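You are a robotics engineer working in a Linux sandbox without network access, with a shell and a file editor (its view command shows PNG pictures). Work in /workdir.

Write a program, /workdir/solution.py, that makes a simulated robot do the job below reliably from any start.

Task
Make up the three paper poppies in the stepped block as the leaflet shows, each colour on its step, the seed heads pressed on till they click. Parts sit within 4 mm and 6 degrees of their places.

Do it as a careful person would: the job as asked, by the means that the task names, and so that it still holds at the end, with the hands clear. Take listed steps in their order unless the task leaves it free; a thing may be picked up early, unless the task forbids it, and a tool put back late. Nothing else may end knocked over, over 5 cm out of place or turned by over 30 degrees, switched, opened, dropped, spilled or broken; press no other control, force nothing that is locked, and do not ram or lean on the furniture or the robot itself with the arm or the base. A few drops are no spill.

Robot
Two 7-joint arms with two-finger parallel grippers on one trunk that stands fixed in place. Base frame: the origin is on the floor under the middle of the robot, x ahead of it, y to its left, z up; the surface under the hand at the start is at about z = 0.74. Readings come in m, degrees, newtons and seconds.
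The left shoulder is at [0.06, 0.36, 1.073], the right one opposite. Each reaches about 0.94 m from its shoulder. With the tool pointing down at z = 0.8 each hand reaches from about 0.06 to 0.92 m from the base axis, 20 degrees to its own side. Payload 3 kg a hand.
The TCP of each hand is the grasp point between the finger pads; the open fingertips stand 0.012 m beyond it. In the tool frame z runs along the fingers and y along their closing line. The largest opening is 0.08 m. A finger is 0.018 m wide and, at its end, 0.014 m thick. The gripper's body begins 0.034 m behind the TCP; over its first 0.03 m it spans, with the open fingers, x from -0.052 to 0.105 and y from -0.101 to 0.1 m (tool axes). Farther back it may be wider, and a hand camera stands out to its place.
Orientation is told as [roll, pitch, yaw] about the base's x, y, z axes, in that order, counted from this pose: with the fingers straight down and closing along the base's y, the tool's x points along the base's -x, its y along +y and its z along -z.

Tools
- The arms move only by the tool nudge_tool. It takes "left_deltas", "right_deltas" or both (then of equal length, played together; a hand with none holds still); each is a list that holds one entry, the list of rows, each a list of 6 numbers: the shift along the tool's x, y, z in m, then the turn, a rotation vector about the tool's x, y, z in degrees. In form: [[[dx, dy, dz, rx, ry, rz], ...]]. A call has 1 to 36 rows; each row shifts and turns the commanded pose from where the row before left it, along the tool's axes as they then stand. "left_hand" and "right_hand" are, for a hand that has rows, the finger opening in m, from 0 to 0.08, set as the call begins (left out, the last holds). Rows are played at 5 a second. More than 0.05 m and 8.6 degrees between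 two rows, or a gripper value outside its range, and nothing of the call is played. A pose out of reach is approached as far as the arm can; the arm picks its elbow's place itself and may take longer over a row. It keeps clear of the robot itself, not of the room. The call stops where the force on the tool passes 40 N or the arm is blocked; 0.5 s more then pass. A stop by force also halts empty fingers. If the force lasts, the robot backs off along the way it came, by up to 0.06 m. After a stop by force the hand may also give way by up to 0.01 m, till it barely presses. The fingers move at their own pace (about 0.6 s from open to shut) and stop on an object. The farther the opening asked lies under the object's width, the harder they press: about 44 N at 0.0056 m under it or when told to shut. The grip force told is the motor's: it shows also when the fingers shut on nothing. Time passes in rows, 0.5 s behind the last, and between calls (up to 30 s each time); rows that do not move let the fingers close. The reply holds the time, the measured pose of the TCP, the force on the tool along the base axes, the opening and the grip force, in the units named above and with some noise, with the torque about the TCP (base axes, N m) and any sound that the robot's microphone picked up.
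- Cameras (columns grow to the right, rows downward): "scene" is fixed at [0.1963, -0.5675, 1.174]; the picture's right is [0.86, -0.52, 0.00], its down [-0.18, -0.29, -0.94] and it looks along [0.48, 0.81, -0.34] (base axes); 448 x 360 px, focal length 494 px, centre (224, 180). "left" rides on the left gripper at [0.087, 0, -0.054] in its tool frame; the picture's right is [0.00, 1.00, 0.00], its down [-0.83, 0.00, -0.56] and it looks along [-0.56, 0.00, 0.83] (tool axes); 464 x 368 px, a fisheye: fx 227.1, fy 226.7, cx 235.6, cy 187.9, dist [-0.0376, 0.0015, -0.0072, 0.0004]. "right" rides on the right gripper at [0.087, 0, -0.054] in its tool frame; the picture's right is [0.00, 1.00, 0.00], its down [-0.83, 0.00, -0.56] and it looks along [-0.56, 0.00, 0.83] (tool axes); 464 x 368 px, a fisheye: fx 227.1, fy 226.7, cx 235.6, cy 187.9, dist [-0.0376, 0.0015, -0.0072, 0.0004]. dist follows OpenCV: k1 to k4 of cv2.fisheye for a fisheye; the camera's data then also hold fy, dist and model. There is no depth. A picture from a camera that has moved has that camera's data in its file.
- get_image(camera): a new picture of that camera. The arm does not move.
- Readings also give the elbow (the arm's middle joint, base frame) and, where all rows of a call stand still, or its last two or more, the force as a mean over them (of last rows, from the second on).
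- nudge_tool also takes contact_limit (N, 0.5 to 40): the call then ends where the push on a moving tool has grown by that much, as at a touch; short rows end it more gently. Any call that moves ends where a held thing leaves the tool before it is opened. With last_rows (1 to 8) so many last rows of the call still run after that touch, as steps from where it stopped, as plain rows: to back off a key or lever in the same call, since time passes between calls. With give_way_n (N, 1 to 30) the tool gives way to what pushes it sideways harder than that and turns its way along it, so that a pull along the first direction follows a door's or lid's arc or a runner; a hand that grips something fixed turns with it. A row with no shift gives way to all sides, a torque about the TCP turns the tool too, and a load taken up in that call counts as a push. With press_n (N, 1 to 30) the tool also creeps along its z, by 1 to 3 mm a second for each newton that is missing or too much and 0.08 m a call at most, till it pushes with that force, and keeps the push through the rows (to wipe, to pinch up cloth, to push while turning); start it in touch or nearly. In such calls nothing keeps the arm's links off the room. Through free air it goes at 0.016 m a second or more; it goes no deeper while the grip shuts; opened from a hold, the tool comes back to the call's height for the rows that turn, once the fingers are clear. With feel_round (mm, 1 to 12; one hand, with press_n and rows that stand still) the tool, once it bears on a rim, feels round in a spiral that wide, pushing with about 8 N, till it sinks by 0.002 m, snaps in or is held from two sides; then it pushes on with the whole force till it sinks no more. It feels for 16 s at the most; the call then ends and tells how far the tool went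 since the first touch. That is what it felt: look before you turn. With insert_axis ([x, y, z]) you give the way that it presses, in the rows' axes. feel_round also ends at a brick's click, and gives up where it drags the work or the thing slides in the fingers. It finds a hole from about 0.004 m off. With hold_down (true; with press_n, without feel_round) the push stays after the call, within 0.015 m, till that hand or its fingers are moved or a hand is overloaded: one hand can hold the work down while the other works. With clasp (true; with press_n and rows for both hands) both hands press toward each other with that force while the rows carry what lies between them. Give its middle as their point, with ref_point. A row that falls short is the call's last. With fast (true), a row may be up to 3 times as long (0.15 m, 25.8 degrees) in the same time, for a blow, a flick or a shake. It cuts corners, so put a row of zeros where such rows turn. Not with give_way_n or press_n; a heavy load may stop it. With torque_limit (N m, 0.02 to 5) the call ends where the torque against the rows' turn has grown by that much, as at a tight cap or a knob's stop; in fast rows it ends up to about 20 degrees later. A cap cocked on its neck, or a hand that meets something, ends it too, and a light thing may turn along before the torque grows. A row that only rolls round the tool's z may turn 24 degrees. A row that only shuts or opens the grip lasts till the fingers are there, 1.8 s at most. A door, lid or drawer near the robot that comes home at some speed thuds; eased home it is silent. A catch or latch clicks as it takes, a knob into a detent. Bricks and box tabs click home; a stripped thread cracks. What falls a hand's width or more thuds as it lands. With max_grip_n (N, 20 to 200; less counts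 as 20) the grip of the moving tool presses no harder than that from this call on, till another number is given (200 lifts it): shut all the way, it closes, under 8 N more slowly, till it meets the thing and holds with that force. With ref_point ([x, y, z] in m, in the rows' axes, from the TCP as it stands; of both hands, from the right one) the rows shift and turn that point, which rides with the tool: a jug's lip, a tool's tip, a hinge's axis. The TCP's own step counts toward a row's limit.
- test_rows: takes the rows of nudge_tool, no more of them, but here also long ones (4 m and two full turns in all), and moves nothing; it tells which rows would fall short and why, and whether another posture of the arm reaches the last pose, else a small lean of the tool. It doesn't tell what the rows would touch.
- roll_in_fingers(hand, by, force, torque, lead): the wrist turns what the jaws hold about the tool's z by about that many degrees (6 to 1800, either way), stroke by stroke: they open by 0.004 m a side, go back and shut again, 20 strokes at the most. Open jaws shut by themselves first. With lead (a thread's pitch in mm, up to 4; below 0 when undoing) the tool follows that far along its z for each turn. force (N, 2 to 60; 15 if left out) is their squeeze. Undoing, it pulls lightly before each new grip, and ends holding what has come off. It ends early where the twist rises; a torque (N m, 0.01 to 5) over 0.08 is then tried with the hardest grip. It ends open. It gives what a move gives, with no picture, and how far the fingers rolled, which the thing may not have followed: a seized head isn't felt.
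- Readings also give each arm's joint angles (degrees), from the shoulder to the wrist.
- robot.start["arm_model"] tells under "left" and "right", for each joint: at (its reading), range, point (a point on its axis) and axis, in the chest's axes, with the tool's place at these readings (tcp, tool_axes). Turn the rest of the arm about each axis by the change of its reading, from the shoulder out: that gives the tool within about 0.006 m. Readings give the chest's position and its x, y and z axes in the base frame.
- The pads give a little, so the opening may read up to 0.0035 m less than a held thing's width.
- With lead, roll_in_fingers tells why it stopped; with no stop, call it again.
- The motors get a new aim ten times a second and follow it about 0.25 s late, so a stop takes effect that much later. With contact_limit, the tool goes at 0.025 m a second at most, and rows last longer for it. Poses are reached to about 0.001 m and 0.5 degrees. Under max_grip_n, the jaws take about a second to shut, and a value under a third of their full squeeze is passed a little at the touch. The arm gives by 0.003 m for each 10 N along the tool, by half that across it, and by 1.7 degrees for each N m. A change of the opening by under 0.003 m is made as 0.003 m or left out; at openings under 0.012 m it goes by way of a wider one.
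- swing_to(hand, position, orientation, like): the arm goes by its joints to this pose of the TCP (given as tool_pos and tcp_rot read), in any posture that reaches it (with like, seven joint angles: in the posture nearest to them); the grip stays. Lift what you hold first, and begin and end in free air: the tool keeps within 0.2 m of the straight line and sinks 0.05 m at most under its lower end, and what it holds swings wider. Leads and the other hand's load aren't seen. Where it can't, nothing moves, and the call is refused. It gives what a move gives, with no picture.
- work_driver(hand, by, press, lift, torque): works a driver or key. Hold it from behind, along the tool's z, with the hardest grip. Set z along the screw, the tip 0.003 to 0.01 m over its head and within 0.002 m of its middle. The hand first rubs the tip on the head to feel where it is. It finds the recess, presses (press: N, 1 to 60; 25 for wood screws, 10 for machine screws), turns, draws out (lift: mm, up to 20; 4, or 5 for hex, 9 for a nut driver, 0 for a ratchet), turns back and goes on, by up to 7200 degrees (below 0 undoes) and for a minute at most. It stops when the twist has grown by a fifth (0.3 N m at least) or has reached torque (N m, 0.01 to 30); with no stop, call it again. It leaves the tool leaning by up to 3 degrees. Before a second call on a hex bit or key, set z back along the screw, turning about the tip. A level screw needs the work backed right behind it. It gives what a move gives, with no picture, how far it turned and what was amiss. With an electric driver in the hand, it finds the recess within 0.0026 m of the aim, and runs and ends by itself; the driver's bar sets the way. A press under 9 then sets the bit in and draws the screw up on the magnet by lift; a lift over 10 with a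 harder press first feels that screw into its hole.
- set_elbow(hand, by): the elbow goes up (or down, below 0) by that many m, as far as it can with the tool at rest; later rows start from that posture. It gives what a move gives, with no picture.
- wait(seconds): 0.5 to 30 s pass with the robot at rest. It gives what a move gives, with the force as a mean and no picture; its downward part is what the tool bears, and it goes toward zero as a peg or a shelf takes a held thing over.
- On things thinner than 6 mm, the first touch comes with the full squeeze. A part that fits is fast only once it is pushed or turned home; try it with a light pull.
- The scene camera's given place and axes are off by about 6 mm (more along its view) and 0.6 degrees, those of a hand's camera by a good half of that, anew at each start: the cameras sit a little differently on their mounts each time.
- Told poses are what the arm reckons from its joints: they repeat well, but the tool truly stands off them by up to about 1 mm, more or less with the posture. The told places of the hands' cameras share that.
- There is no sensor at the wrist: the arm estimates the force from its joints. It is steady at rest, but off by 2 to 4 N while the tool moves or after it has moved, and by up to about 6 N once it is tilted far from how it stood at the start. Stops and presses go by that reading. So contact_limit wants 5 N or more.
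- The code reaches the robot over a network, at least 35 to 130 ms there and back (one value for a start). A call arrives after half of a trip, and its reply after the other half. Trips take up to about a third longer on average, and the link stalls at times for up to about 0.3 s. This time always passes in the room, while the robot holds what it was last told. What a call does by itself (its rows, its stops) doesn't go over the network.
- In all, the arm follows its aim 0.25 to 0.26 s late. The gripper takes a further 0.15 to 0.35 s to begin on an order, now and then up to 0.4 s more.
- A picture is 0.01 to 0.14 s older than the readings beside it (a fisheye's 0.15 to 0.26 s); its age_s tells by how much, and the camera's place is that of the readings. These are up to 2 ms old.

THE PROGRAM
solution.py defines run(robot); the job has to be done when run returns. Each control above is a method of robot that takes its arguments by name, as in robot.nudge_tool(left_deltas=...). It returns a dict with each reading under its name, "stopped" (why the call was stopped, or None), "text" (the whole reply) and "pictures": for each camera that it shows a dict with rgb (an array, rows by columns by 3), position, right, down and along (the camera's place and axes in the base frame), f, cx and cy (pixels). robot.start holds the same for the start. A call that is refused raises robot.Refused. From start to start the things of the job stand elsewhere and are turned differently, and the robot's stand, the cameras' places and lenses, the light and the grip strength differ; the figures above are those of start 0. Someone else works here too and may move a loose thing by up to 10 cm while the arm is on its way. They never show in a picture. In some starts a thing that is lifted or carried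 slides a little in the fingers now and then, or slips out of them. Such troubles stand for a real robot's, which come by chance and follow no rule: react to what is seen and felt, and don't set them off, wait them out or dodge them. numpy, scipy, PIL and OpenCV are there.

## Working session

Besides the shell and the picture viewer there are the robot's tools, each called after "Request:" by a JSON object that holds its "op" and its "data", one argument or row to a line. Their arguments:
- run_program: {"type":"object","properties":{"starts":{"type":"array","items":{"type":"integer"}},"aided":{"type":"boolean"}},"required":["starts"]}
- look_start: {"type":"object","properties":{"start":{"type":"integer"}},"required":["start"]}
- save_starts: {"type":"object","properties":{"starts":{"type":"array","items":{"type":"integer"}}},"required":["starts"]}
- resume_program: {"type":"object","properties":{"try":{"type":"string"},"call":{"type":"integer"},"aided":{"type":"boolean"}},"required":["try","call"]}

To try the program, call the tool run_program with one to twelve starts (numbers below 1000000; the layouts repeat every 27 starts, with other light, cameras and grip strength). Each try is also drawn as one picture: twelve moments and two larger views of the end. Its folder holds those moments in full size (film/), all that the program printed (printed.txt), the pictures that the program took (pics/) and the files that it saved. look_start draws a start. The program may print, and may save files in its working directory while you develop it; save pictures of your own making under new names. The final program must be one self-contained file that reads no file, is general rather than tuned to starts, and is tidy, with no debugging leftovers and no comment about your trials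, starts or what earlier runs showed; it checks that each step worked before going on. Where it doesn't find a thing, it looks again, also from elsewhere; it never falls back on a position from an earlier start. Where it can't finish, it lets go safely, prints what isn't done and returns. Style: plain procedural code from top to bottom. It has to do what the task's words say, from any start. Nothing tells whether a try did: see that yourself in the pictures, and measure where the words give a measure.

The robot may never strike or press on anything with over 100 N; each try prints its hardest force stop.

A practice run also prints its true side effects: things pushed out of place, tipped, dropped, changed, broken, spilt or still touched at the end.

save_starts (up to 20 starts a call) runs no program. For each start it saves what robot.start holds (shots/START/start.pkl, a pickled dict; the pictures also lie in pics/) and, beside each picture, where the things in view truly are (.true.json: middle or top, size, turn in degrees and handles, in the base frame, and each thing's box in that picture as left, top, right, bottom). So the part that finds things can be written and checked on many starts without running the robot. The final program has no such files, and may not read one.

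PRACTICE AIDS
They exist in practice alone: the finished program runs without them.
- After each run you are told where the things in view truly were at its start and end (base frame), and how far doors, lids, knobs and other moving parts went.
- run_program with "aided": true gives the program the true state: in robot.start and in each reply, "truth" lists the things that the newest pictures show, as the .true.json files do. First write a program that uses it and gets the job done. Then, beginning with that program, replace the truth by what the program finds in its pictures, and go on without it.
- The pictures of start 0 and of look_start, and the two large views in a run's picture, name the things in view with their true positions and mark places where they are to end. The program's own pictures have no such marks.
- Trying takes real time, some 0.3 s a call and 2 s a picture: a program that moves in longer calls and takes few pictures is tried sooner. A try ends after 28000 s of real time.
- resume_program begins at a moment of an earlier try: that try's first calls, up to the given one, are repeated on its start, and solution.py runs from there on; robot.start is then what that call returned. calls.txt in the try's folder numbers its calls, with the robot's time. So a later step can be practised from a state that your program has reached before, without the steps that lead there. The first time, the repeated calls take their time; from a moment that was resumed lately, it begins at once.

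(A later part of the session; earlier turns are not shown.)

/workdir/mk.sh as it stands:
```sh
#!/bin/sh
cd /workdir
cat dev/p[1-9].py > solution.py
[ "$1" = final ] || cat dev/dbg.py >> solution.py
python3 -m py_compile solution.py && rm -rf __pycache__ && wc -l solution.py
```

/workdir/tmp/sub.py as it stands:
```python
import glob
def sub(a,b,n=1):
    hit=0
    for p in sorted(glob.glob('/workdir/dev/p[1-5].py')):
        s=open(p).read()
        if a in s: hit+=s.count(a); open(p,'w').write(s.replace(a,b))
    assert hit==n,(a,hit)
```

```bash
cd /workdir && cat dev/p1.py dev/p2.py
```

```text
"""Makes up three paper poppies in the stepped block.

Things are found with the hand cameras, by fitting their outlines to the pictures.
Poses are 4 x 4 matrices; a part's own z runs up its axis from its foot.
"""
from collections import Counter
from itertools import product

import cv2
import numpy as np
from scipy.spatial.transform import Rotation

MM = 0.001
TABLE = 0.74
UP = np.array([0.0, 0.0, 1.0])


# ---------------------------------------------------------------- geometry

def frame(position=(0, 0, 0), rotation=np.eye(3)):
    pose = np.eye(4)
    pose[:3, :3], pose[:3, 3] = rotation, position
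    return pose


def turn(axes, degrees):
    return Rotation.from_euler(axes, degrees, degrees=True).as_matrix()


def carry(pose, points):
    return np.asarray(points, float) @ pose[:3, :3].T + pose[:3, 3]


def shifted(pose, by):
    return frame(pose[:3, 3] + by, pose[:3, :3])


def spun(pose, point, degrees):
    """The pose, turned about the vertical through a point."""
    return frame(point, turn('z', degrees)) @ frame(-point) @ pose


def unit(vectors):
    return vectors / (np.linalg.norm(vectors, axis=-1, keepdims=True) + 1e-12)


def heading(vector):
    return np.degrees(np.arctan2(vector[1], vector[0]))


def angle(a, b):
    return np.degrees(np.arccos(np.clip(unit(a) @ unit(b), -1, 1)))


def apart(a, b):
    """Level distance between two poses."""
    return np.linalg.norm(a[:2, 3] - b[:2, 3])


def tool_axes(yaw, pitch=0):
    """Fingers down at pitch 0; a positive pitch raises the camera's side."""
    return turn('xyz', [0, pitch, yaw]) @ np.diag([-1.0, 1.0, -1.0])


# ---------------------------------------------------------------- shapes: lists of (convex piece, colour)

def lathe(*profile):
    """Points of a turned body, from (radius, height) pairs in mm."""
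    a = np.radians(np.arange(0, 360, 15))
    return np.vstack([np.c_[r * np.cos(a), r * np.sin(a), np.full(len(a), z)] for r, z in profile]) * MM


def box(xs, ys, zs):
    return np.array([(x, y, z) for x in xs for y in ys for z in zs], float) * MM


def cup_shape(colour, petals, rim, top, belly):
    along = np.linspace(-1, 1, 9)
    a, radius = np.pi / petals * along, rim - 0.06 * rim * along ** 2 + 0.3 * along
    edge = np.c_[radius * np.cos(a), radius * np.sin(a), top - 3.9 * along ** 2 - along] * MM
    petal = np.vstack([edge, lathe((11, 0), *belly)])
    wall = [(petal @ turn('z', -360 / petals * (k + 0.055)), colour) for k in range(petals)]
    return wall + [(lathe((2.6, 8)), 'hole')]


def pad_shape(opening):
    half = opening / MM / 2
    pad = np.vstack([box((-9, 9), (half + 0.8, half + 9.3), (-4.8,)), box((-9, 9), (half, half + 9.4), (10.1,)),
                     box((-6.5, 6.5), (half,), (1.5, 6))])
    return [(pad, 'dark'), (pad * [1, -1, 1], 'dark')]


def finger_pieces(opening):
    half = opening / MM / 2
    bend = box((-9, 9), (half + 8, half + 15), (-5,))
    knee = box((-10, 10), (half + 20, half + 28), (-18,))
    tip = np.vstack([box((-9, 9), (half, half + 14), (11,)), box((-9, 9), (half, half + 15), (-5,))])
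    finger = [tip, np.vstack([bend, knee]), np.vstack([knee, box((-13, 13), (half + 14, half + 32), (-34,))])]
    return finger + [piece * [1, -1, 1] for piece in finger]


CAMERA = frame((0.0867, 0, -0.0536), turn('y', -34.22) @ turn('z', 90))
PALM = [box((-20, 20), (y, y + 20), (-34, -45)) for y in range(-100, 100, 20)]
COLOURS = ('orange', 'yellow', 'pink')
STEP_TOPS = (54, 42, 30)
HOLES = np.array([(94 * (k - 1), 0, top) for k, top in enumerate(STEP_TOPS)]) * MM
LEAF = np.array([(x, side * y, z) for side in (1, -1) for x, y, z in
                 ((8, 3.4, 4.2), (26, 11.4, 13.4), (32, 10.4, 15.9), (38, 5.8, 18.4), (42.8, 0, 19.8))]) * MM
SHAPES = {
    'block': [(box((-141, 94 * k - 47), (-35.8, 35.8), (0, top)), 'grey') for k, top in enumerate(STEP_TOPS)]
             + [(lathe((4.7, 0)) + hole, 'hole') for hole in HOLES],
    'rack': [(box((-82, 82), (-24, 24), (0, 26)), None)],
    'stem': [(lathe((3.8, 0), (4.3, 0.5), (4.3, 112)), 'green'), (lathe((4.3, 43.5), (7.5, 48), (7.5, 50)), 'green'),
             (lathe((2.5, 112), (2.5, 137)), None)],
    'collar': [(lathe((9, 0), (9, 19.8)), 'green'), (LEAF, 'green'), (LEAF * [-1, 1, 1], 'green'),
               (lathe((4.8, 19.8)), 'hole')],
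    'head': [(lathe((8.5, 0.2), (10, 9), (10.6, 18.4)), 'dark'),
             (lathe((8.8, 18.4), (8.7, 22), (8.3, 27), (7.6, 30.6)), 'pale')],
    **{'large ' + colour: cup_shape(colour, 5, 41.3, 29, ((24, 7), (34, 16))) for colour in COLOURS},
    **{'small ' + colour: cup_shape(colour, 4, 28.3, 27, ((21, 7), (24.5, 16))) for colour in COLOURS},
}
PALE_END = SHAPES['head'][1:]


# ---------------------------------------------------------------- pictures

def project(view, points):
    """Pixels of world points in a fisheye view."""
    x, y, z = np.moveaxis((points - view['pose'][:3, 3]) @ view['pose'][:3, :3], -1, 0)
    r = np.hypot(x, y) + 1e-9
    t = np.minimum(np.arctan2(r, z), 1.4)
    scale = t * np.polyval([*view['dist'][::-1], 1], t * t) / r
    return np.stack([view['cx'] + view['f'] * x * scale, view['cy'] + view['fy'] * y * scale], -1)


def sample(image, pixels, nearest=False):
    pixels = pixels.astype(np.float32)
    return cv2.remap(image, pixels[..., 0], pixels[..., 1], cv2.INTER_NEAREST if nearest else cv2.INTER_LINEAR)


def chroma(rgb):
    r, g, b = np.moveaxis(rgb / rgb.sum(-1, keepdims=True), -1, 0)
    return (r - g) / 2 ** 0.5, (r + g - 2 * b) / 6 ** 0.5


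def colour_masks(rgb):
    """Masks by colour, of a picture that is scaled to make the table white."""
    x, y = chroma(rgb + 0.01)
    strength, hue = np.hypot(x, y), np.degrees(np.arctan2(y, x))
    light = rgb.mean(-1)
    masks = {
        'green': (strength > 0.075) & ((hue > 135) | (hue < -165)),
        'orange': (strength > 0.17) & (hue > 40) & (hue < 71),
        'yellow': (strength > 0.11) & (hue >= 71) & (hue < 105),
        'pink': (strength > 0.11) & (hue > -40) & (hue < 10),
        'pale': (x < -0.027) & (x > -0.1) & (abs(y) < 0.045),
        'table': (abs(x) < 0.03) & (abs(y) < 0.045) & (light > 0.5),
    }
    around = [cv2.morphologyEx(light, cv2.MORPH_CLOSE, np.ones((n, n), np.uint8)) for n in (21, 51)]
    masks['hole'] = light < 0.75 * around[0]
    masks['dark'] = (light < 0.6 * around[1]) & (strength < 0.2) & ~masks['green'] & ((y < -0.03) | (light < 0.3))
    masks['grey'] = (y < -0.045) & (abs(x + 0.02) < 0.05) & ~masks['dark']
    masks['table'] = cv2.erode((masks['table'] & ~masks['hole']).astype(np.uint8), np.ones((5, 5), np.uint8))
    return {name: mask.astype(np.uint8) for name, mask in masks.items()}


def make_view(picture, pose, wood):
    """A picture made ready for fitting; pose is the camera's, wood the table's colour in that camera."""
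    view = {key: picture[key] for key in ('f', 'fy', 'cx', 'cy', 'dist')}
    view['pose'] = pose
    rgb = cv2.GaussianBlur(picture['rgb'].astype(np.float32), (0, 0), 0.8)
    rows, columns = np.indices(rgb.shape[:2])
    view['open'] = ((np.hypot(columns - view['cx'], rows - view['cy']) < view['f'] * 0.97)
                    & (rows > 1) & (rows < rgb.shape[0] - 2)).astype(np.uint8)
    on_table = (np.hypot(*chroma(rgb / wood + 0.01)) < 0.04) & (view['open'] > 0)
    view['rgb'] = rgb / np.median(rgb[on_table], 0) if on_table.sum() > 5000 else rgb / wood
    view.update(colour_masks(view['rgb']))
    return view


def hide(view, pieces, pose):
    """The view without what these convex pieces cover."""
    mask = view['open'].copy()
    for piece in pieces:
        hull = cv2.convexHull(project(view, carry(pose, piece)).round().astype(np.int32))
        cv2.fillConvexPoly(mask, hull, 0)
        cv2.polylines(mask, [hull], True, 0, 5)
    return {**view, 'open': mask}


def hide_things(view, things):
    for thing in things:
        view = hide(view, [points for points, _ in SHAPES[thing['kind']]], thing['pose'])
    return view


def outline(shape, pose, view):
    """Points on a thing's outline as the camera sees it, their outward normals and their colours."""
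    eye = view['pose'][:3, 3]
    pieces = [(carry(pose, points), colour) for points, colour in shape]
    axis = unit(np.vstack([points for points, _ in pieces]).mean(0) - eye)
    across = unit(np.cross(axis, view['pose'][:3, 1]))
    basis = np.array([across, np.cross(axis, across)]).T

    def flat(points):
        return view['f'] * ((points - eye) @ basis) / np.maximum((points - eye) @ axis, 0.01)[:, None]

    hulls = []
    for points, _ in pieces:
        ring = points[cv2.convexHull(flat(points).astype(np.float32), returnPoints=False)[:, 0]]
        hulls.append((ring, unit(np.cross(np.roll(ring, -1, 0) - ring, ring - eye))))
    found = []
    for k, (ring, normals) in enumerate(hulls):
        ring = np.vstack([ring, ring[:1]])
        run = np.r_[0, np.cumsum(np.linalg.norm(np.diff(flat(ring), axis=0), axis=1))]
        at = np.linspace(0, run[-1], int(np.clip(run[-1] / 2, 12, 200)), endpoint=False)
        points = np.stack([np.interp(at, run, ring[:, i]) for i in range(3)], 1)
        free = np.full(len(at), pieces[k][1] is not None)
        for j, (_, sides) in enumerate(hulls):
            if j != k and 'hole' not in (pieces[j][1], pieces[k][1]):
                free &= (unit(points - eye) @ sides.T).max(1) > (1e-4 if j < k else -1e-4)
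        found.append((points[free], normals[np.searchsorted(run, at[free], 'right') - 1],
                      np.full(free.sum(), pieces[k][1], object)))
    return [np.concatenate(column) for column in zip(*found)]


def edges(shape, pose, view, reach):
    """How many pixels outward the picture's edge lies from each visible outline point (nan: none in reach)."""
    points, normals, colours = outline(shape, pose, view)
    seen = sample(view['open'], project(view, points[None]), True)[0] > 0 if len(points) else []
    points, normals, colours = points[seen], normals[seen], colours[seen]
    pixel = np.linalg.norm(points - view['pose'][:3, 3], axis=1) / view['f']
    if not len(points):
        return points, normals, pixel, np.zeros(0)
    steps = np.arange(-reach - 2.25, reach + 2.5, 0.5)
    lines = project(view, points[:, None] + (normals * pixel[:, None])[:, None] * steps[:, None])
    inside = np.zeros(lines.shape[:2], bool)
    for colour in set(colours):
        inside[colours == colour] = sample(view[colour], lines[colours == colour], True)
    middles = steps[:-1] + 0.25
    leaves = inside[:, :-1] & ~inside[:, 1:] & (abs(middles) <= reach) & (sample(view['open'], lines, True)[:, 1:] > 0)
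    offset = middles[np.where(leaves, abs(middles), 99).argmin(1)]
    sharpness = (np.diff(sample(view['rgb'], lines), axis=1) ** 2).sum(-1) ** 2 + 1e-12
    for _ in range(3):
        weight = sharpness * np.exp(-0.5 * ((middles - offset[:, None]) / 1.3) ** 2)
        offset = weight @ middles / weight.sum(1)
    return points, normals / pixel[:, None], pixel, np.where(leaves.any(1), offset, np.nan)


def fit(shape, guess, views, shift, twist, about=None, reach=8):
    """Moves a guessed pose till the thing's outline lies on the pictures' edges.

    shift (mm) and twist (degrees) tell how unsure the guess is, along the axes and round the origin of `about`.
    Returns the pose and the share of the visible outline that matches.
    """
    if not views:
        return guess, 0
    about = frame(guess[:3, 3]) if about is None else about
    doubt = np.r_[np.ones(3) * shift * MM, np.radians(np.ones(3) * twist)] + 1e-7
    change, pose = np.zeros(6), guess
    for span in (reach, reach, reach, reach / 2, reach / 2, 3, 3, 2.5, 2.5):
        points, normals, _, offset = map(np.concatenate, zip(*(edges(shape, pose, view, max(span, 2.5))
                                                               for view in views)))
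        good = np.isfinite(offset)
        slope = np.hstack([normals @ about[:3, :3],
                           np.cross(points - about[:3, 3], normals) @ about[:3, :3]])[good] * doubt
        step = np.zeros(6)
        for _ in range(3):
            weight = 1 / (1 + ((offset[good] - slope @ step) / max(span / 3, 0.8)) ** 2) ** 2
            step = np.linalg.solve((slope.T * weight) @ slope + np.eye(6), (slope.T * weight) @ offset[good] - change)
        change += step
        motion = change * doubt
        pose = about @ frame(motion[:3], Rotation.from_rotvec(motion[3:]).as_matrix()) @ np.linalg.inv(about) @ guess
    return pose, (abs(offset[good]) < 1.5).sum() / max(len(offset), 15)


def best_fit(shape, guesses, views, shift, twist, **options):
    return max((fit(shape, guess, views, shift, twist, **options) for guess in guesses), key=lambda found: found[1])


def inner_cup(large, views):
    """The pose of the small cup in a large one, and how clearly it shows: its notched far rim is the lighter."""
    a = np.radians(np.arange(0, 360, 2))
    out = np.c_[np.cos(a), np.sin(a), 0 * a]
    wall = (UP + 0.345 * out) * MM
    rim = 0.019 * out + wall * (26.5 - 3.9 * np.exp(-abs((np.degrees(a) - 1.5) % 90 - 45) / 11))[:, None]
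    poses = [large @ frame(UP * 0.008, turn('z', yaw)) for yaw in range(90)]
    nudges = np.array([[(x / 2, y / 2)] for x in range(-2, 3) for y in range(-2, 3)])
    scores = np.zeros(len(poses))
    for view in views:
        light = np.log(view['rgb'].mean(-1) + 0.01)
        away = unit((large[:3, 3] - view['pose'][:3, 3]) * [1, 1, 0])
        for k, pose in enumerate(poses):
            weight = np.clip(out @ pose[:3, :3].T @ away + 0.3, 0, 0.3)
            below, above = (sample(light, project(view, carry(pose, rim + by * wall)) + nudges) for by in (-0.4, 0.4))
            scores[k] += (np.clip(below - above, -0.15, 0.15) @ weight).max() / weight.sum() / len(views)
    return poses[scores.argmax()], scores.max()


def camera_mount(pictures, wood):
    """Where a hand's camera truly sits on the tool, from where the open finger pads show."""
    views = [make_view(picture, CAMERA, wood) for picture in pictures]
    about = frame(CAMERA[:3, 3])
    guesses = [frame(CAMERA[:3, :3] @ [x, y, 0]) for x in (-0.004, 0.004) for y in (-0.004, 0.004)]
    pads, _ = best_fit(pad_shape(0.08), guesses, views[:2], 4, 0.1, about=about, reach=16)
    pads, match = fit(pad_shape(0.08), pads, views, 4, 0.1, about=about, reach=4)
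    return np.linalg.inv(pads) @ CAMERA, match


# ---------------------------------------------------------------- finding things

CELL = 0.003
GRID = np.stack(np.meshgrid(np.arange(0.2, 1.1, CELL), np.arange(-0.5, 0.9, CELL), indexing='ij'), -1)


def from_above(views, colour, height):
    """For each cell of a level plane: the share of the views, nearer ones first, that show the colour there."""
    points = np.dstack([GRID, np.full(GRID.shape[:2], TABLE + height)])
    total, weights = 0, 1e-6
    for view in views:
        pixels = project(view, points)
        weight = sample(view['open'], pixels, True) / ((points - view['pose'][:3, 3]) ** 2).sum(-1) ** 2
        total, weights = total + weight * sample(view[colour], pixels, True), weights + weight
    return total / weights


def patches(mask, least, most):
    """Middle and long direction of each patch of the grid whose area in square cm lies in this range."""
    count, labels, stats, _ = cv2.connectedComponentsWithStats(mask.astype(np.uint8))
    for k in range(1, count):
        if least <= stats[k, cv2.CC_STAT_AREA] * (100 * CELL) ** 2 <= most:
            cells = GRID[labels == k]
            yield cells.mean(0), heading(np.linalg.svd(cells - cells.mean(0), full_matrices=False)[2][0])


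def nearest_views(views, pose, count=3):
    showing = [view for view in views if sample(view['open'], project(view, pose[None, None, :3, 3]), True).any()]
    return sorted(showing, key=lambda view: np.linalg.norm(view['pose'][:3, 3] - pose[:3, 3]))[:count]


def middle(kind, pose):
    return carry(pose, [0, 0, 0.0155 if kind == 'head' else 0])


def fit_resting(kind, guess, views, reach=8):
    """Fits a thing that rests on the table, or a stem in the rack: it can only be shifted along it and turned."""
    if kind == 'stem':
        return fit(SHAPES[kind], guess, views, np.array([4, 4, 0.5]), np.array([0.5, 0.5, 0]), reach=reach)
    shape = PALE_END if kind == 'head' and guess[2, 2] > 0.9 else SHAPES[kind]
    return fit(shape, guess, views, np.array([6, 6, 0.3]), np.array([0, 0, 25]),
               about=frame(middle(kind, guess)), reach=reach)


def resting_guesses(kind, place, direction):
    if kind == 'stem':
        return [frame([*place, TABLE + 0.006])]
    if kind == 'head':
        lying = [frame([*place, TABLE + 0.009], turn('yz', [90, direction + yaw])) for yaw in range(0, 360, 60)]
        standing = [frame([*place, TABLE + 0.0155], turn('y', tilt)) for tilt in (0, 180)]
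        return [pose @ frame([0, 0, -0.0155]) for pose in lying + standing]
    yaws = {'block': (0, 180), 'collar': (0,)}.get(kind, (0, 24, 48))
    return [frame([*place, TABLE], turn('z', direction + yaw)) for yaw in yaws]


def detect(kind, views, known=()):
    """All things of a kind that these views show at rest, as (pose, match), the best match first.

    They are looked for where their colour shows, and at the known poses. A head that stands upside down shows black.
    """
    colour, heights, least, most = {
        'block': ('grey', [0.03], 120, 420), 'stem': ('green', np.arange(0.035, 0.116, 0.016), 0.05, 6),
        'collar': ('green', [0.012], 3, 40), 'head': ('pale', [0.012], 0.5, 9),
        'large': (kind[6:], [0.02], 25, 110), 'small': (kind[6:], [0.018], 8, 45)}[kind.split()[0]]
    share = np.mean([from_above(views, colour, height) for height in heights], 0)
    shown = (share > 0.5) & (GRID[..., 0] > 0.3)
    if kind == 'stem':
        share = cv2.GaussianBlur(share, (0, 0), 1)
        shown &= share == cv2.dilate(share, np.ones((9, 9), np.uint8))
    candidates = [[pose] for pose in known] + [resting_guesses(kind, *patch) for patch in patches(shown, least, most)]
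    if kind == 'head':
        black = (from_above(views, 'dark', heights[0]) > 0.5) & (GRID[..., 0] > 0.3)
        candidates += [resting_guesses(kind, *patch)[-1:] for patch in patches(black, 1, most)]
    found = []
    for guesses in candidates:
        near = nearest_views(views, shifted(guesses[0], UP * np.mean(heights)))
        best = max((fit_resting(kind, guess, near, 6) for guess in guesses), key=lambda tried: tried[1])
        found.append(fit_resting(kind, best[0], near, 6))
    return sorted(found, key=lambda thing: -thing[1])
```

```bash
cd /workdir/tmp && python3 -c "
from sub import sub
sub('(np.degrees(a) - 1.5) % 90','(np.degrees(a) - 2.4) % 90')" && cd .. && ./mk.sh final && cp solution.py tmp/final_v2.py && awk 'length>120' solution.py; grep -n "#" solution.py | cut -c1-140; grep -n -i "truth\|open(\|pickle\|log(" solution.py; python3 -m pyflakes solution.py 2>&1 | head
```

```text
1413 solution.py
18:# ---------------------------------------------------------------- geometry
65:# ---------------------------------------------------------------- shapes: lists of (convex piece, colour)
125:# ---------------------------------------------------------------- pictures
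310:# ---------------------------------------------------------------- finding things
391:# ---------------------------------------------------------------- moving and looking
565:# ---------------------------------------------------------------- planning
567:# Heights of the part's foot over the stem's foot: where it meets its guide, where the fit gets tight,
568:# where it is let go and where it ends. Play: how far off it may be there. Taps: rounds, and tries in each.
569:# Openings: to come over the part, to grip it, the range read while holding it, to let it go on the stem.
824:# ---------------------------------------------------------------- the survey
928:# ---------------------------------------------------------------- taking parts up and setting them down
1064:# ---------------------------------------------------------------- building
291:        light = np.log(view['rgb'].mean(-1) + 0.01)
python3.13: No module named pyflakes
```

Request:
{"op": "run_program", "data": {
  "starts": [1012,1013,1014,1015,1016,1017,1018,1019,1020,1021,1022,1023],
  "aided": false
}}

```text
start 1012: the program ran to its end; ended at 1077 s after 673 calls; force stops 0; side effects: none; picture: runs/060_start1012/film.png
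truly, at the start (base frame, m): stepped block middle [0.66, 0.288, 0.767], turned -89.0 degrees; poppy stem middle [0.808, 0.021, 0.814], turned -92.0 degrees; leaf collar middle [0.476, 0.357, 0.751], turned -32.0 degrees; large orange petal cup middle [0.666, -0.047, 0.754], turned 71.0 degrees; small orange petal cup middle [0.788, 0.374, 0.753], turned 140.0 degrees; poppy stem middle [0.806, -0.031, 0.814], turned -92.0 degrees; leaf collar middle [0.544, 0.245, 0.751], turned -11.0 degrees; large yellow petal cup middle [0.501, 0.488, 0.754], turned -112.0 degrees; small yellow petal cup middle [0.746, 0.141, 0.753], turned -85.0 degrees; poppy stem middle [0.804, -0.083, 0.814], turned -92.0 degrees; leaf collar middle [0.534, 0.163, 0.751], turned 167.0 degrees; large pink petal cup middle [0.776, 0.494, 0.754], turned -14.0 degrees; small pink petal cup middle [0.781, 0.263, 0.753], turned 88.0 degrees; seed head middle [0.512, -0.03, 0.749], turned 114.0 degrees; seed head middle [0.707, 0.072, 0.749], turned 146.0 degrees; seed head middle [0.509, 0.104, 0.749], turned 16.0 degrees
truly, at the end (base frame, m): stepped block middle [0.66, 0.288, 0.767], turned -89.0 degrees; poppy stem middle [0.662, 0.194, 0.814], turned -109.0 degrees; leaf collar middle [0.661, 0.194, 0.807], turned -70.0 degrees; large orange petal cup middle [0.658, 0.382, 0.896], turned 127.0 degrees; small orange petal cup middle [0.659, 0.382, 0.903], turned 128.0 degrees; poppy stem middle [0.66, 0.288, 0.826], turned -76.0 degrees; leaf collar middle [0.661, 0.288, 0.819], turned -143.0 degrees; large yellow petal cup middle [0.66, 0.288, 0.884], turned -161.0 degrees; small yellow petal cup middle [0.66, 0.288, 0.891], turned -144.0 degrees; poppy stem middle [0.658, 0.382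, 0.838], turned -76.0 degrees; leaf collar middle [0.659, 0.382, 0.831], turned 125.0 degrees; large pink petal cup middle [0.662, 0.194, 0.872], turned -160.0 degrees; small pink petal cup middle [0.662, 0.195, 0.879], turned 38.0 degrees; seed head middle [0.66, 0.288, 0.902], turned -60.0 degrees; seed head middle [0.662, 0.194, 0.89], turned -67.0 degrees; seed head middle [0.658, 0.382, 0.914], turned -48.0 degrees
stem: the small orange is not where it was
The three poppies are made up.

start 1013: the program ran to its end; ended at 922 s after 606 calls; force stops 0; side effects: none; picture: runs/060_start1013/film.png
truly, at the start (base frame, m): stepped block middle [0.652, 0.278, 0.767], turned 96.0 degrees; poppy stem middle [0.772, 0.04, 0.814], turned -91.0 degrees; leaf collar middle [0.691, 0.491, 0.751], turned 101.0 degrees; large orange petal cup middle [0.664, -0.054, 0.754], turned -90.0 degrees; small orange petal cup middle [0.803, 0.344, 0.753], turned 48.0 degrees; poppy stem middle [0.771, -0.012, 0.814], turned -91.0 degrees; leaf collar middle [0.482, 0.359, 0.751], turned -131.0 degrees; large yellow petal cup middle [0.505, 0.485, 0.754], turned -30.0 degrees; small yellow petal cup middle [0.414, 0.184, 0.753], turned -63.0 degrees; poppy stem middle [0.77, -0.064, 0.814], turned -91.0 degrees; leaf collar middle [0.579, 0.087, 0.751], turned -175.0 degrees; large pink petal cup middle [0.789, 0.499, 0.754], turned -17.0 degrees; small pink petal cup middle [0.534, -0.048, 0.753], turned -34.0 degrees; seed head middle [0.556, 0.149, 0.749], turned 10.0 degrees; seed head middle [0.855, -0.016, 0.749], turned 22.0 degrees; seed head middle [0.374, -0.064, 0.749], turned 143.0 degrees
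truly, at the end (base frame, m): stepped block middle [0.652, 0.278, 0.767], turned 96.0 degrees; poppy stem middle [0.642, 0.372, 0.814], turned -54.0 degrees; leaf collar middle [0.663, 0.185, 0.831], turned -48.0 degrees; large orange petal cup middle [0.663, 0.185, 0.896], turned -49.0 degrees; small orange petal cup middle [0.663, 0.185, 0.903], turned 38.0 degrees; poppy stem middle [0.652, 0.278, 0.826], turned -70.0 degrees; leaf collar middle [0.641, 0.371, 0.807], turned -63.0 degrees; large yellow petal cup middle [0.653, 0.279, 0.884], turned -47.0 degrees; small yellow petal cup middle [0.652, 0.279, 0.891], turned -52.0 degrees; poppy stem middle [0.663, 0.185, 0.838], turned -99.0 degrees; leaf collar middle [0.652, 0.279, 0.819], turned -138.0 degrees; large pink petal cup middle [0.641, 0.372, 0.872], turned 169.0 degrees; small pink petal cup middle [0.641, 0.372, 0.879], turned 41.0 degrees; seed head middle [0.652, 0.278, 0.902], turned -56.0 degrees; seed head middle [0.663, 0.185, 0.914], turned -44.0 degrees; seed head middle [0.642, 0.372, 0.89], turned -39.0 degrees
large orange: the large orange is not where it was
The three poppies are made up.

start 1014: the program ran to its end; ended at 927 s after 630 calls; force stops 0; side effects: none; picture: runs/060_start1014/film.png
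truly, at the start (base frame, m): stepped block middle [0.405, 0.386, 0.767], turned -89.0 degrees; poppy stem middle [0.814, 0.233, 0.814], turned -91.0 degrees; leaf collar middle [0.548, 0.38, 0.751], turned -73.0 degrees; large orange petal cup middle [0.546, 0.257, 0.754], turned 27.0 degrees; small orange petal cup middle [0.665, 0.527, 0.753], turned 117.0 degrees; poppy stem middle [0.813, 0.181, 0.814], turned -91.0 degrees; leaf collar middle [0.687, 0.216, 0.751], turned 17.0 degrees; large yellow petal cup middle [0.555, 0.585, 0.754], turned -8.0 degrees; small yellow petal cup middle [0.782, 0.003, 0.753], turned 11.0 degrees; poppy stem middle [0.811, 0.129, 0.814], turned -91.0 degrees; leaf collar middle [0.682, 0.009, 0.751], turned -84.0 degrees; large pink petal cup middle [0.79, 0.569, 0.754], turned 2.0 degrees; small pink petal cup middle [0.75, 0.469, 0.753], turned -7.0 degrees; seed head middle [0.754, 0.106, 0.749], turned -71.0 degrees; seed head middle [0.739, 0.339, 0.749], turned -68.0 degrees; seed head middle [0.654, 0.394, 0.749], turned -153.0 degrees
truly, at the end (base frame, m): stepped block middle [0.405, 0.386, 0.767], turned -89.0 degrees; leaf collar middle [0.406, 0.292, 0.807], turned -69.0 degrees; large orange petal cup middle [0.403, 0.481, 0.896], turned 55.0 degrees; small orange petal cup middle [0.403, 0.481, 0.903], turned 127.0 degrees; poppy stem middle [0.405, 0.386, 0.826], turned -16.0 degrees; leaf collar middle [0.404, 0.481, 0.831], turned -53.0 degrees; large yellow petal cup middle [0.405, 0.386, 0.884], turned -18.0 degrees; small yellow petal cup middle [0.404, 0.386, 0.891], turned 34.0 degrees; poppy stem middle [0.406, 0.292, 0.814], turned -46.0 degrees; leaf collar middle [0.405, 0.387, 0.819],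 turned 38.0 degrees; large pink petal cup middle [0.405, 0.293, 0.872], turned -163.0 degrees; small pink petal cup middle [0.406, 0.292, 0.879], turned -52.0 degrees; seed head middle [0.405, 0.386, 0.902], turned -33.0 degrees; seed head middle [0.403, 0.48, 0.914], turned -41.0 degrees; seed head middle [0.406, 0.292, 0.891], turned -69.0 degrees; lantern base middle [0.645, -0.38, 0.755], turned -90.0 degrees
The three poppies are made up.

start 1015: the program ran to its end; ended at 1185 s after 769 calls; force stops 0; side effects: none; picture: runs/060_start1015/film.png
truly, at the start (base frame, m): stepped block middle [0.686, 0.208, 0.767], turned -91.0 degrees; poppy stem middle [0.814, 0.045, 0.814], turned -96.0 degrees; leaf collar middle [0.451, 0.299, 0.751], turned -72.0 degrees; large orange petal cup middle [0.685, -0.07, 0.754], turned 39.0 degrees; small orange petal cup middle [0.81, 0.433, 0.753], turned -40.0 degrees; poppy stem middle [0.808, -0.006, 0.814], turned -96.0 degrees; leaf collar middle [0.502, 0.511, 0.751], turned -88.0 degrees; large yellow petal cup middle [0.585, 0.489, 0.754], turned 10.0 degrees; small yellow petal cup middle [0.774, 0.218, 0.753], turned 172.0 degrees; poppy stem middle [0.803, -0.058, 0.814], turned -96.0 degrees; leaf collar middle [0.473, 0.215, 0.751], turned -11.0 degrees; large pink petal cup middle [0.707, 0.436, 0.754], turned -4.0 degrees; small pink petal cup middle [0.789, 0.326, 0.753], turned 177.0 degrees; seed head middle [0.55, 0.399, 0.749], turned -50.0 degrees; seed head middle [0.554, 0.218, 0.749], turned 92.0 degrees; seed head middle [0.55, 0.06, 0.749], turned -123.0 degrees
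truly, at the end (base frame, m): stepped block middle [0.686, 0.208, 0.767], turned -91.0 degrees; poppy stem middle [0.684, 0.114, 0.814], turned -95.0 degrees; leaf collar middle [0.685, 0.114, 0.807], turned -72.0 degrees; large orange petal cup middle [0.688, 0.302, 0.896], turned 47.0 degrees; small orange petal cup middle [0.688, 0.302, 0.903], turned -56.0 degrees; poppy stem middle [0.686, 0.208, 0.826], turned -82.0 degrees; leaf collar middle [0.688, 0.302, 0.831], turned -56.0 degrees; large yellow petal cup middle [0.686, 0.208, 0.884], turned -20.0 degrees; small yellow petal cup middle [0.686, 0.208, 0.891], turned 125.0 degrees; poppy stem middle [0.688, 0.302, 0.838], turned -80.0 degrees; leaf collar middle [0.686, 0.207, 0.819], turned -145.0 degrees; large pink petal cup middle [0.684, 0.114, 0.872], turned -20.0 degrees; small pink petal cup middle [0.685, 0.114, 0.879], turned 125.0 degrees; seed head middle [0.686, 0.208, 0.902], turned -71.0 degrees; seed head middle [0.684, 0.114, 0.89], turned 74.0 degrees; seed head middle [0.687, 0.302, 0.914], turned -52.0 degrees
stem: the head is not where it was
stem: the left hand did not get there: stopped in row 19 (left hand): the held thing left the tool; the commanded pose is now the measured one
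The three poppies are made up.

start 1016: the program ran to its end; ended at 1165 s after 727 calls; force stops 0; side effects: none; picture: runs/060_start1016/film.png
truly, at the start (base frame, m): stepped block middle [0.682, 0.313, 0.767], turned -87.0 degrees; poppy stem middle [0.801, 0.124, 0.814], turned -89.0 degrees; leaf collar middle [0.472, 0.454, 0.751], turned 18.0 degrees; large orange petal cup middle [0.569, 0.133, 0.754], turned -6.0 degrees; small orange petal cup middle [0.795, 0.45, 0.753], turned -62.0 degrees; poppy stem middle [0.802, 0.072, 0.814], turned -89.0 degrees; leaf collar middle [0.44, 0.07, 0.751], turned -75.0 degrees; large yellow petal cup middle [0.41, 0.325, 0.754], turned -127.0 degrees; small yellow petal cup middle [0.58, 0.237, 0.753], turned 180.0 degrees; poppy stem middle [0.802, 0.02, 0.814], turned -89.0 degrees; leaf collar middle [0.711, 0.055, 0.751], turned 100.0 degrees; large pink petal cup middle [0.636, 0.525, 0.754], turned 9.0 degrees; small pink petal cup middle [0.783, 0.309, 0.753], turned 94.0 degrees; seed head middle [0.614, -0.038, 0.749], turned -99.0 degrees; seed head middle [0.642, 0.05, 0.749], turned 180.0 degrees; seed head middle [0.74, -0.08, 0.749], turned 155.0 degrees
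truly, at the end (base frame, m): stepped block middle [0.682, 0.313, 0.767], turned -87.0 degrees; poppy stem middle [0.683, 0.313, 0.826], turned -116.0 degrees; leaf collar middle [0.683, 0.313, 0.819], turned -140.0 degrees; large orange petal cup middle [0.678, 0.406, 0.896], turned 58.0 degrees; small orange petal cup middle [0.677, 0.406, 0.903], turned -51.0 degrees; poppy stem middle [0.687, 0.219, 0.814], turned -42.0 degrees; leaf collar middle [0.688, 0.219, 0.807], turned -67.0 degrees; large yellow petal cup middle [0.682, 0.313, 0.884], turned -158.0 degrees; small yellow petal cup middle [0.682, 0.313, 0.891], turned -141.0 degrees; poppy stem middle [0.678, 0.407, 0.838], turned -87.0 degrees; leaf collar middle [0.677, 0.407, 0.831], turned 128.0 degrees; large pink petal cup middle [0.688, 0.219, 0.872], turned 56.0 degrees; small pink petal cup middle [0.687, 0.219, 0.879], turned 38.0 degrees; seed head middle [0.687, 0.219, 0.89], turned -31.0 degrees; seed head middle [0.683, 0.313, 0.902], turned -42.0 degrees; seed head middle [0.678, 0.407, 0.914], turned -37.0 degrees
collar: something is in the way at the head
collar: the left hand did not get there: stopped in row 4 (left hand): the held thing left the tool; the commanded pose is now the measured one
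The three poppies are made up.

start 1017: the program ran to its end; ended at 1078 s after 746 calls; force stops 0; side effects: none; picture: runs/060_start1017/film.png
truly, at the start (base frame, m): stepped block middle [0.665, 0.25, 0.767], turned -90.0 degrees; poppy stem middle [0.713, 0.054, 0.814], turned -96.0 degrees; leaf collar middle [0.771, 0.343, 0.751], turned 116.0 degrees; large orange petal cup middle [0.516, 0.108, 0.754], turned 116.0 degrees; small orange petal cup middle [0.792, 0.455, 0.753], turned -60.0 degrees; poppy stem middle [0.707, 0.002, 0.814], turned -96.0 degrees; leaf collar middle [0.451, 0.359, 0.751], turned 48.0 degrees; large yellow petal cup middle [0.528, 0.59, 0.754], turned 85.0 degrees; small yellow petal cup middle [0.799, 0.155, 0.753], turned -136.0 degrees; poppy stem middle [0.701, -0.05, 0.814], turned -96.0 degrees; leaf collar middle [0.536, 0.478, 0.751], turned 25.0 degrees; large pink petal cup middle [0.666, 0.47, 0.754], turned -7.0 degrees; small pink petal cup middle [0.818, 0.247, 0.753], turned -87.0 degrees; seed head middle [0.574, 0.219, 0.749], turned -73.0 degrees; seed head middle [0.54, 0.293, 0.749], turned 41.0 degrees; seed head middle [0.568, 0.013, 0.749], turned -40.0 degrees
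truly, at the end (base frame, m): stepped block middle [0.665, 0.25, 0.767], turned -90.0 degrees; poppy stem middle [0.665, 0.156, 0.814], turned -81.0 degrees; leaf collar middle [0.666, 0.156, 0.807], turned 110.0 degrees; large orange petal cup middle [0.665, 0.344, 0.896], turned 127.0 degrees; small orange petal cup middle [0.665, 0.344, 0.903], turned -54.0 degrees; poppy stem middle [0.665, 0.25, 0.826], turned -66.0 degrees; leaf collar middle [0.665, 0.249, 0.819], turned 37.0 degrees; large yellow petal cup middle [0.665, 0.25, 0.884], turned 54.0 degrees; small yellow petal cup middle [0.665, 0.25, 0.891], turned 123.0 degrees; poppy stem middle [0.665, 0.344, 0.838], turned -63.0 degrees; leaf collar middle [0.665, 0.344, 0.831], turned -54.0 degrees; large pink petal cup middle [0.665, 0.156, 0.872], turned -17.0 degrees; small pink petal cup middle [0.665, 0.157, 0.879], turned -143.0 degrees; seed head middle [0.665, 0.25, 0.902], turned -51.0 degrees; seed head middle [0.665, 0.156, 0.89], turned -69.0 degrees; seed head middle [0.665, 0.344, 0.914], turned -46.0 degrees
The three poppies are made up.

start 1018: the program ran to its end; ended at 1061 s after 718 calls; force stops 0; side effects: none; picture: runs/060_start1018/film.png
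truly, at the start (base frame, m): stepped block middle [0.666, 0.251, 0.767], turned -89.0 degrees; poppy stem middle [0.812, 0.031, 0.814], turned -85.0 degrees; leaf collar middle [0.443, 0.304, 0.751], turned -12.0 degrees; large orange petal cup middle [0.465, -0.007, 0.754], turned -162.0 degrees; small orange petal cup middle [0.757, 0.395, 0.753], turned 73.0 degrees; poppy stem middle [0.817, -0.021, 0.814], turned -85.0 degrees; leaf collar middle [0.56, 0.24, 0.751], turned 59.0 degrees; large yellow petal cup middle [0.625, 0.468, 0.754], turned -108.0 degrees; small yellow petal cup middle [0.802, 0.143, 0.753], turned -69.0 degrees; poppy stem middle [0.822, -0.073, 0.814], turned -85.0 degrees; leaf collar middle [0.514, 0.128, 0.751], turned 50.0 degrees; large pink petal cup middle [0.775, 0.507, 0.754], turned -110.0 degrees; small pink petal cup middle [0.797, 0.26, 0.753], turned 73.0 degrees; seed head middle [0.664, 0.079, 0.749], turned 30.0 degrees; seed head middle [0.737, -0.044, 0.749], turned 4.0 degrees; seed head middle [0.457, 0.229, 0.749], turned -34.0 degrees
truly, at the end (base frame, m): stepped block middle [0.666, 0.251, 0.767], turned -89.0 degrees; poppy stem middle [0.668, 0.157, 0.814], turned -84.0 degrees; leaf collar middle [0.663, 0.345, 0.831], turned -52.0 degrees; large orange petal cup middle [0.663, 0.345, 0.896], turned -89.0 degrees; small orange petal cup middle [0.663, 0.346, 0.903], turned 35.0 degrees; poppy stem middle [0.665, 0.251, 0.826], turned -85.0 degrees; leaf collar middle [0.668, 0.157, 0.807], turned 110.0 degrees; large yellow petal cup middle [0.665, 0.251, 0.884], turned -91.0 degrees; small yellow petal cup middle [0.665, 0.251, 0.891], turned -143.0 degrees; poppy stem middle [0.663, 0.345, 0.838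], turned -70.0 degrees; leaf collar middle [0.666, 0.251, 0.819], turned 39.0 degrees; large pink petal cup middle [0.668, 0.157, 0.872], turned 126.0 degrees; small pink petal cup middle [0.668, 0.157, 0.879], turned 36.0 degrees; seed head middle [0.665, 0.251, 0.902], turned -71.0 degrees; seed head middle [0.663, 0.345, 0.914], turned -44.0 degrees; seed head middle [0.668, 0.157, 0.89], turned -62.0 degrees
stem: the small orange is not where it was
The three poppies are made up.

start 1019: the program ran to its end; ended at 948 s after 638 calls; force stops 0; side effects: none; picture: runs/060_start1019/film.png
truly, at the start (base frame, m): stepped block middle [0.633, 0.284, 0.767], turned -97.0 degrees; poppy stem middle [0.807, 0.039, 0.814], turned -90.0 degrees; leaf collar middle [0.796, 0.184, 0.751], turned 32.0 degrees; large orange petal cup middle [0.624, -0.096, 0.754], turned 132.0 degrees; small orange petal cup middle [0.78, 0.456, 0.753], turned 172.0 degrees; poppy stem middle [0.806, -0.013, 0.814], turned -90.0 degrees; leaf collar middle [0.498, 0.207, 0.751], turned 155.0 degrees; large yellow petal cup middle [0.441, 0.344, 0.754], turned -74.0 degrees; small yellow petal cup middle [0.576, 0.018, 0.753], turned -127.0 degrees; poppy stem middle [0.806, -0.065, 0.814], turned -90.0 degrees; leaf collar middle [0.745, 0.091, 0.751], turned -95.0 degrees; large pink petal cup middle [0.564, 0.508, 0.754], turned -176.0 degrees; small pink petal cup middle [0.78, 0.291, 0.753], turned -163.0 degrees; seed head middle [0.547, 0.099, 0.749], turned -153.0 degrees; seed head middle [0.649, 0.092, 0.749], turned -40.0 degrees; seed head middle [0.386, 0.106, 0.749], turned 169.0 degrees
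truly, at the end (base frame, m): stepped block middle [0.633, 0.284, 0.767], turned -97.0 degrees; poppy stem middle [0.622, 0.191, 0.814], turned -83.0 degrees; leaf collar middle [0.633, 0.284, 0.819], turned 30.0 degrees; large orange petal cup middle [0.645, 0.378, 0.896], turned -170.0 degrees; small orange petal cup middle [0.645, 0.378, 0.903], turned 122.0 degrees; poppy stem middle [0.633, 0.284, 0.826], turned -82.0 degrees; leaf collar middle [0.622, 0.191, 0.807], turned 103.0 degrees; large yellow petal cup middle [0.633, 0.285, 0.884], turned -97.0 degrees; small yellow petal cup middle [0.633, 0.284, 0.891], turned -61.0 degrees; poppy stem middle [0.645, 0.378, 0.838], turned -67.0 degrees; leaf collar middle [0.645, 0.378, 0.831], turned -61.0 degrees; large pink petal cup middle [0.622, 0.191, 0.872], turned 119.0 degrees; small pink petal cup middle [0.622, 0.191, 0.879], turned 120.0 degrees; seed head middle [0.633, 0.284, 0.902], turned -43.0 degrees; seed head middle [0.645, 0.378, 0.914], turned -58.0 degrees; seed head middle [0.622, 0.191, 0.89], turned -66.0 degrees
stem: the head is not where it was
The three poppies are made up.

start 1020: the program ran to its end; ended at 1207 s after 777 calls; force stops 0; side effects: none; picture: runs/060_start1020/film.png
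truly, at the start (base frame, m): stepped block middle [0.656, 0.311, 0.767], turned -90.0 degrees; poppy stem middle [0.802, 0.109, 0.814], turned -103.0 degrees; leaf collar middle [0.513, 0.534, 0.751], turned 164.0 degrees; large orange petal cup middle [0.624, 0.062, 0.754], turned -121.0 degrees; small orange petal cup middle [0.776, 0.419, 0.753], turned 22.0 degrees; poppy stem middle [0.79, 0.058, 0.814], turned -103.0 degrees; leaf collar middle [0.471, 0.256, 0.751], turned 141.0 degrees; large yellow petal cup middle [0.694, 0.532, 0.754], turned 37.0 degrees; small yellow petal cup middle [0.757, -0.065, 0.753], turned -3.0 degrees; poppy stem middle [0.779, 0.008, 0.814], turned -103.0 degrees; leaf collar middle [0.578, 0.254, 0.751], turned 79.0 degrees; large pink petal cup middle [0.431, 0.369, 0.754], turned 8.0 degrees; small pink petal cup middle [0.775, 0.324, 0.753], turned -42.0 degrees; seed head middle [0.651, -0.043, 0.749], turned 126.0 degrees; seed head middle [0.54, 0.094, 0.749], turned 76.0 degrees; seed head middle [0.763, 0.225, 0.749], turned 131.0 degrees
truly, at the end (base frame, m): stepped block middle [0.656, 0.311, 0.767], turned -90.0 degrees; poppy stem middle [0.656, 0.217, 0.814], turned -58.0 degrees; leaf collar middle [0.656, 0.217, 0.807], turned 109.0 degrees; large orange petal cup middle [0.656, 0.405, 0.896], turned -91.0 degrees; small orange petal cup middle [0.656, 0.405, 0.903], turned 33.0 degrees; poppy stem middle [0.656, 0.311, 0.826], turned -59.0 degrees; leaf collar middle [0.655, 0.311, 0.819], turned 36.0 degrees; large yellow petal cup middle [0.655, 0.311, 0.884], turned -92.0 degrees; small yellow petal cup middle [0.656, 0.311, 0.891], turned 35.0 degrees; poppy stem middle [0.656, 0.405, 0.838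], turned -87.0 degrees; leaf collar middle [0.656, 0.405, 0.831], turned -55.0 degrees; large pink petal cup middle [0.656, 0.217, 0.872], turned -20.0 degrees; small pink petal cup middle [0.656, 0.217, 0.879], turned -143.0 degrees; seed head middle [0.656, 0.217, 0.89], turned -32.0 degrees; seed head middle [0.656, 0.405, 0.914], turned -35.0 degrees; seed head middle [0.656, 0.311, 0.902], turned -57.0 degrees
large orange: the large orange is not where it was
head: the left hand did not get there: stopped in row 8 (left hand): the held thing left the tool; the commanded pose is now the measured one
The three poppies are made up.

start 1021: the program ran to its end; ended at 1058 s after 650 calls; force stops 0; side effects: none; picture: runs/060_start1021/film.png
truly, at the start (base frame, m): stepped block middle [0.667, 0.28, 0.767], turned -90.0 degrees; poppy stem middle [0.808, 0.048, 0.814], turned -85.0 degrees; leaf collar middle [0.405, 0.313, 0.751], turned -100.0 degrees; large orange petal cup middle [0.672, 0.023, 0.754], turned -171.0 degrees; small orange petal cup middle [0.532, 0.355, 0.753], turned 159.0 degrees; poppy stem middle [0.812, -0.004, 0.814], turned -85.0 degrees; leaf collar middle [0.378, 0.091, 0.751], turned -86.0 degrees; large yellow petal cup middle [0.446, 0.51, 0.754], turned -113.0 degrees; small yellow petal cup middle [0.527, 0.237, 0.753], turned 130.0 degrees; poppy stem middle [0.816, -0.056, 0.814], turned -85.0 degrees; leaf collar middle [0.526, 0.145, 0.751], turned 34.0 degrees; large pink petal cup middle [0.77, 0.392, 0.754], turned -15.0 degrees; small pink petal cup middle [0.791, 0.295, 0.753], turned -173.0 degrees; seed head middle [0.666, -0.091, 0.749], turned 138.0 degrees; seed head middle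 [0.573, -0.078, 0.749], turned -66.0 degrees; seed head middle [0.806, -0.132, 0.749], turned 116.0 degrees
truly, at the end (base frame, m): stepped block middle [0.667, 0.28, 0.767], turned -90.0 degrees; poppy stem middle [0.668, 0.187, 0.814], turned -85.0 degrees; leaf collar middle [0.667, 0.28, 0.819], turned -142.0 degrees; large orange petal cup middle [0.666, 0.375, 0.896], turned -161.0 degrees; small orange petal cup middle [0.666, 0.374, 0.903], turned 128.0 degrees; poppy stem middle [0.667, 0.28, 0.826], turned -86.0 degrees; leaf collar middle [0.668, 0.187, 0.807], turned -70.0 degrees; large yellow petal cup middle [0.667, 0.28, 0.884], turned -162.0 degrees; small yellow petal cup middle [0.667, 0.28, 0.891], turned 126.0 degrees; poppy stem middle [0.667, 0.374, 0.838], turned -85.0 degrees; leaf collar middle [0.666, 0.375, 0.831], turned 125.0 degrees; large pink petal cup middle [0.667, 0.186, 0.872], turned -88.0 degrees; small pink petal cup middle [0.668, 0.187, 0.879], turned 125.0 degrees; seed head middle [0.668, 0.187, 0.89], turned -51.0 degrees; seed head middle [0.666, 0.374, 0.914], turned -46.0 degrees; seed head middle [0.667, 0.28, 0.902], turned -55.0 degrees
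collar: the right hand did not get there: stopped in row 10 (right hand): the held thing left the tool; the commanded pose is now the measured one
The three poppies are made up.

start 1022: the program ran to its end; ended at 992 s after 656 calls; force stops 0; side effects: none; picture: runs/060_start1022/film.png
truly, at the start (base frame, m): stepped block middle [0.684, 0.292, 0.767], turned -89.0 degrees; poppy stem middle [0.8, 0.093, 0.814], turned -90.0 degrees; leaf collar middle [0.405, 0.357, 0.751], turned 178.0 degrees; large orange petal cup middle [0.688, 0.015, 0.754], turned 131.0 degrees; small orange petal cup middle [0.778, 0.406, 0.753], turned -67.0 degrees; poppy stem middle [0.8, 0.041, 0.814], turned -90.0 degrees; leaf collar middle [0.535, 0.025, 0.751], turned -100.0 degrees; large yellow petal cup middle [0.383, 0.509, 0.754], turned 134.0 degrees; small yellow petal cup middle [0.792, 0.264, 0.753], turned -81.0 degrees; poppy stem middle [0.8, -0.011, 0.814], turned -90.0 degrees; leaf collar middle [0.564, 0.477, 0.751], turned 22.0 degrees; large pink petal cup middle [0.693, 0.535, 0.754], turned -146.0 degrees; small pink petal cup middle [0.6, 0.198, 0.753], turned 92.0 degrees; seed head middle [0.565, 0.375, 0.749], turned 54.0 degrees; seed head middle [0.456, 0.239, 0.749], turned -136.0 degrees; seed head middle [0.482, 0.327, 0.749], turned -170.0 degrees
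truly, at the end (base frame, m): stepped block middle [0.684, 0.292, 0.767], turned -89.0 degrees; poppy stem middle [0.685, 0.198, 0.814], turned -44.0 degrees; leaf collar middle [0.684, 0.293, 0.819], turned 38.0 degrees; large orange petal cup middle [0.683, 0.387, 0.896], turned -162.0 degrees; small orange petal cup middle [0.684, 0.386, 0.903], turned -54.0 degrees; poppy stem middle [0.684, 0.292, 0.826], turned -60.0 degrees; leaf collar middle [0.685, 0.198, 0.807], turned -69.0 degrees; large yellow petal cup middle [0.684, 0.292, 0.884], turned 127.0 degrees; small yellow petal cup middle [0.684, 0.293, 0.891], turned -143.0 degrees; poppy stem middle [0.683, 0.386, 0.838], turned -74.0 degrees; leaf collar middle [0.683, 0.387, 0.831], turned -56.0 degrees; large pink petal cup middle [0.685, 0.199, 0.872], turned 128.0 degrees; small pink petal cup middle [0.685, 0.199, 0.879], turned 36.0 degrees; seed head middle [0.684, 0.292, 0.902], turned -55.0 degrees; seed head middle [0.683, 0.386, 0.914], turned -41.0 degrees; seed head middle [0.685, 0.198, 0.89], turned -56.0 degrees
The three poppies are made up.

start 1023: the program ran to its end; ended at 978 s after 662 calls; force stops 0; side effects: none; picture: runs/060_start1023/film.png
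truly, at the start (base frame, m): stepped block middle [0.64, 0.212, 0.767], turned -80.0 degrees; poppy stem middle [0.796, 0.027, 0.814], turned -97.0 degrees; leaf collar middle [0.397, 0.281, 0.751], turned 115.0 degrees; large orange petal cup middle [0.503, -0.095, 0.754], turned 107.0 degrees; small orange petal cup middle [0.782, 0.356, 0.753], turned 129.0 degrees; poppy stem middle [0.789, -0.024, 0.814], turned -97.0 degrees; leaf collar middle [0.529, 0.186, 0.751], turned -63.0 degrees; large yellow petal cup middle [0.626, 0.463, 0.754], turned -67.0 degrees; small yellow petal cup middle [0.79, 0.146, 0.753], turned -49.0 degrees; poppy stem middle [0.783, -0.076, 0.814], turned -97.0 degrees; leaf collar middle [0.448, 0.409, 0.751], turned 148.0 degrees; large pink petal cup middle [0.768, 0.473, 0.754], turned 149.0 degrees; small pink petal cup middle [0.787, 0.242, 0.753], turned -10.0 degrees; seed head middle [0.515, 0.274, 0.749], turned -105.0 degrees; seed head middle [0.69, -0.109, 0.749], turned 6.0 degrees; seed head middle [0.666, 0.018, 0.749], turned 131.0 degrees
truly, at the end (base frame, m): stepped block middle [0.64, 0.212, 0.767], turned -80.0 degrees; poppy stem middle [0.657, 0.119, 0.814], turned -89.0 degrees; leaf collar middle [0.657, 0.119, 0.807], turned 121.0 degrees; large orange petal cup middle [0.623, 0.305, 0.896], turned 137.0 degrees; small orange petal cup middle [0.623, 0.305, 0.903], turned 137.0 degrees; poppy stem middle [0.64, 0.212, 0.826], turned -88.0 degrees; leaf collar middle [0.624, 0.305, 0.831], turned -46.0 degrees; large yellow petal cup middle [0.64, 0.212, 0.884], turned -79.0 degrees; small yellow petal cup middle [0.64, 0.213, 0.891], turned -46.0 degrees; poppy stem middle [0.624, 0.305, 0.838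], turned -76.0 degrees; leaf collar middle [0.64, 0.213, 0.819], turned 46.0 degrees; large pink petal cup middle [0.657, 0.119, 0.872], turned -7.0 degrees; small pink petal cup middle [0.657, 0.119, 0.879], turned -46.0 degrees; seed head middle [0.64, 0.212, 0.902], turned -40.0 degrees; seed head middle [0.657, 0.119, 0.89], turned -76.0 degrees; seed head middle [0.624, 0.305, 0.914], turned -56.0 degrees
The three poppies are made up.
```

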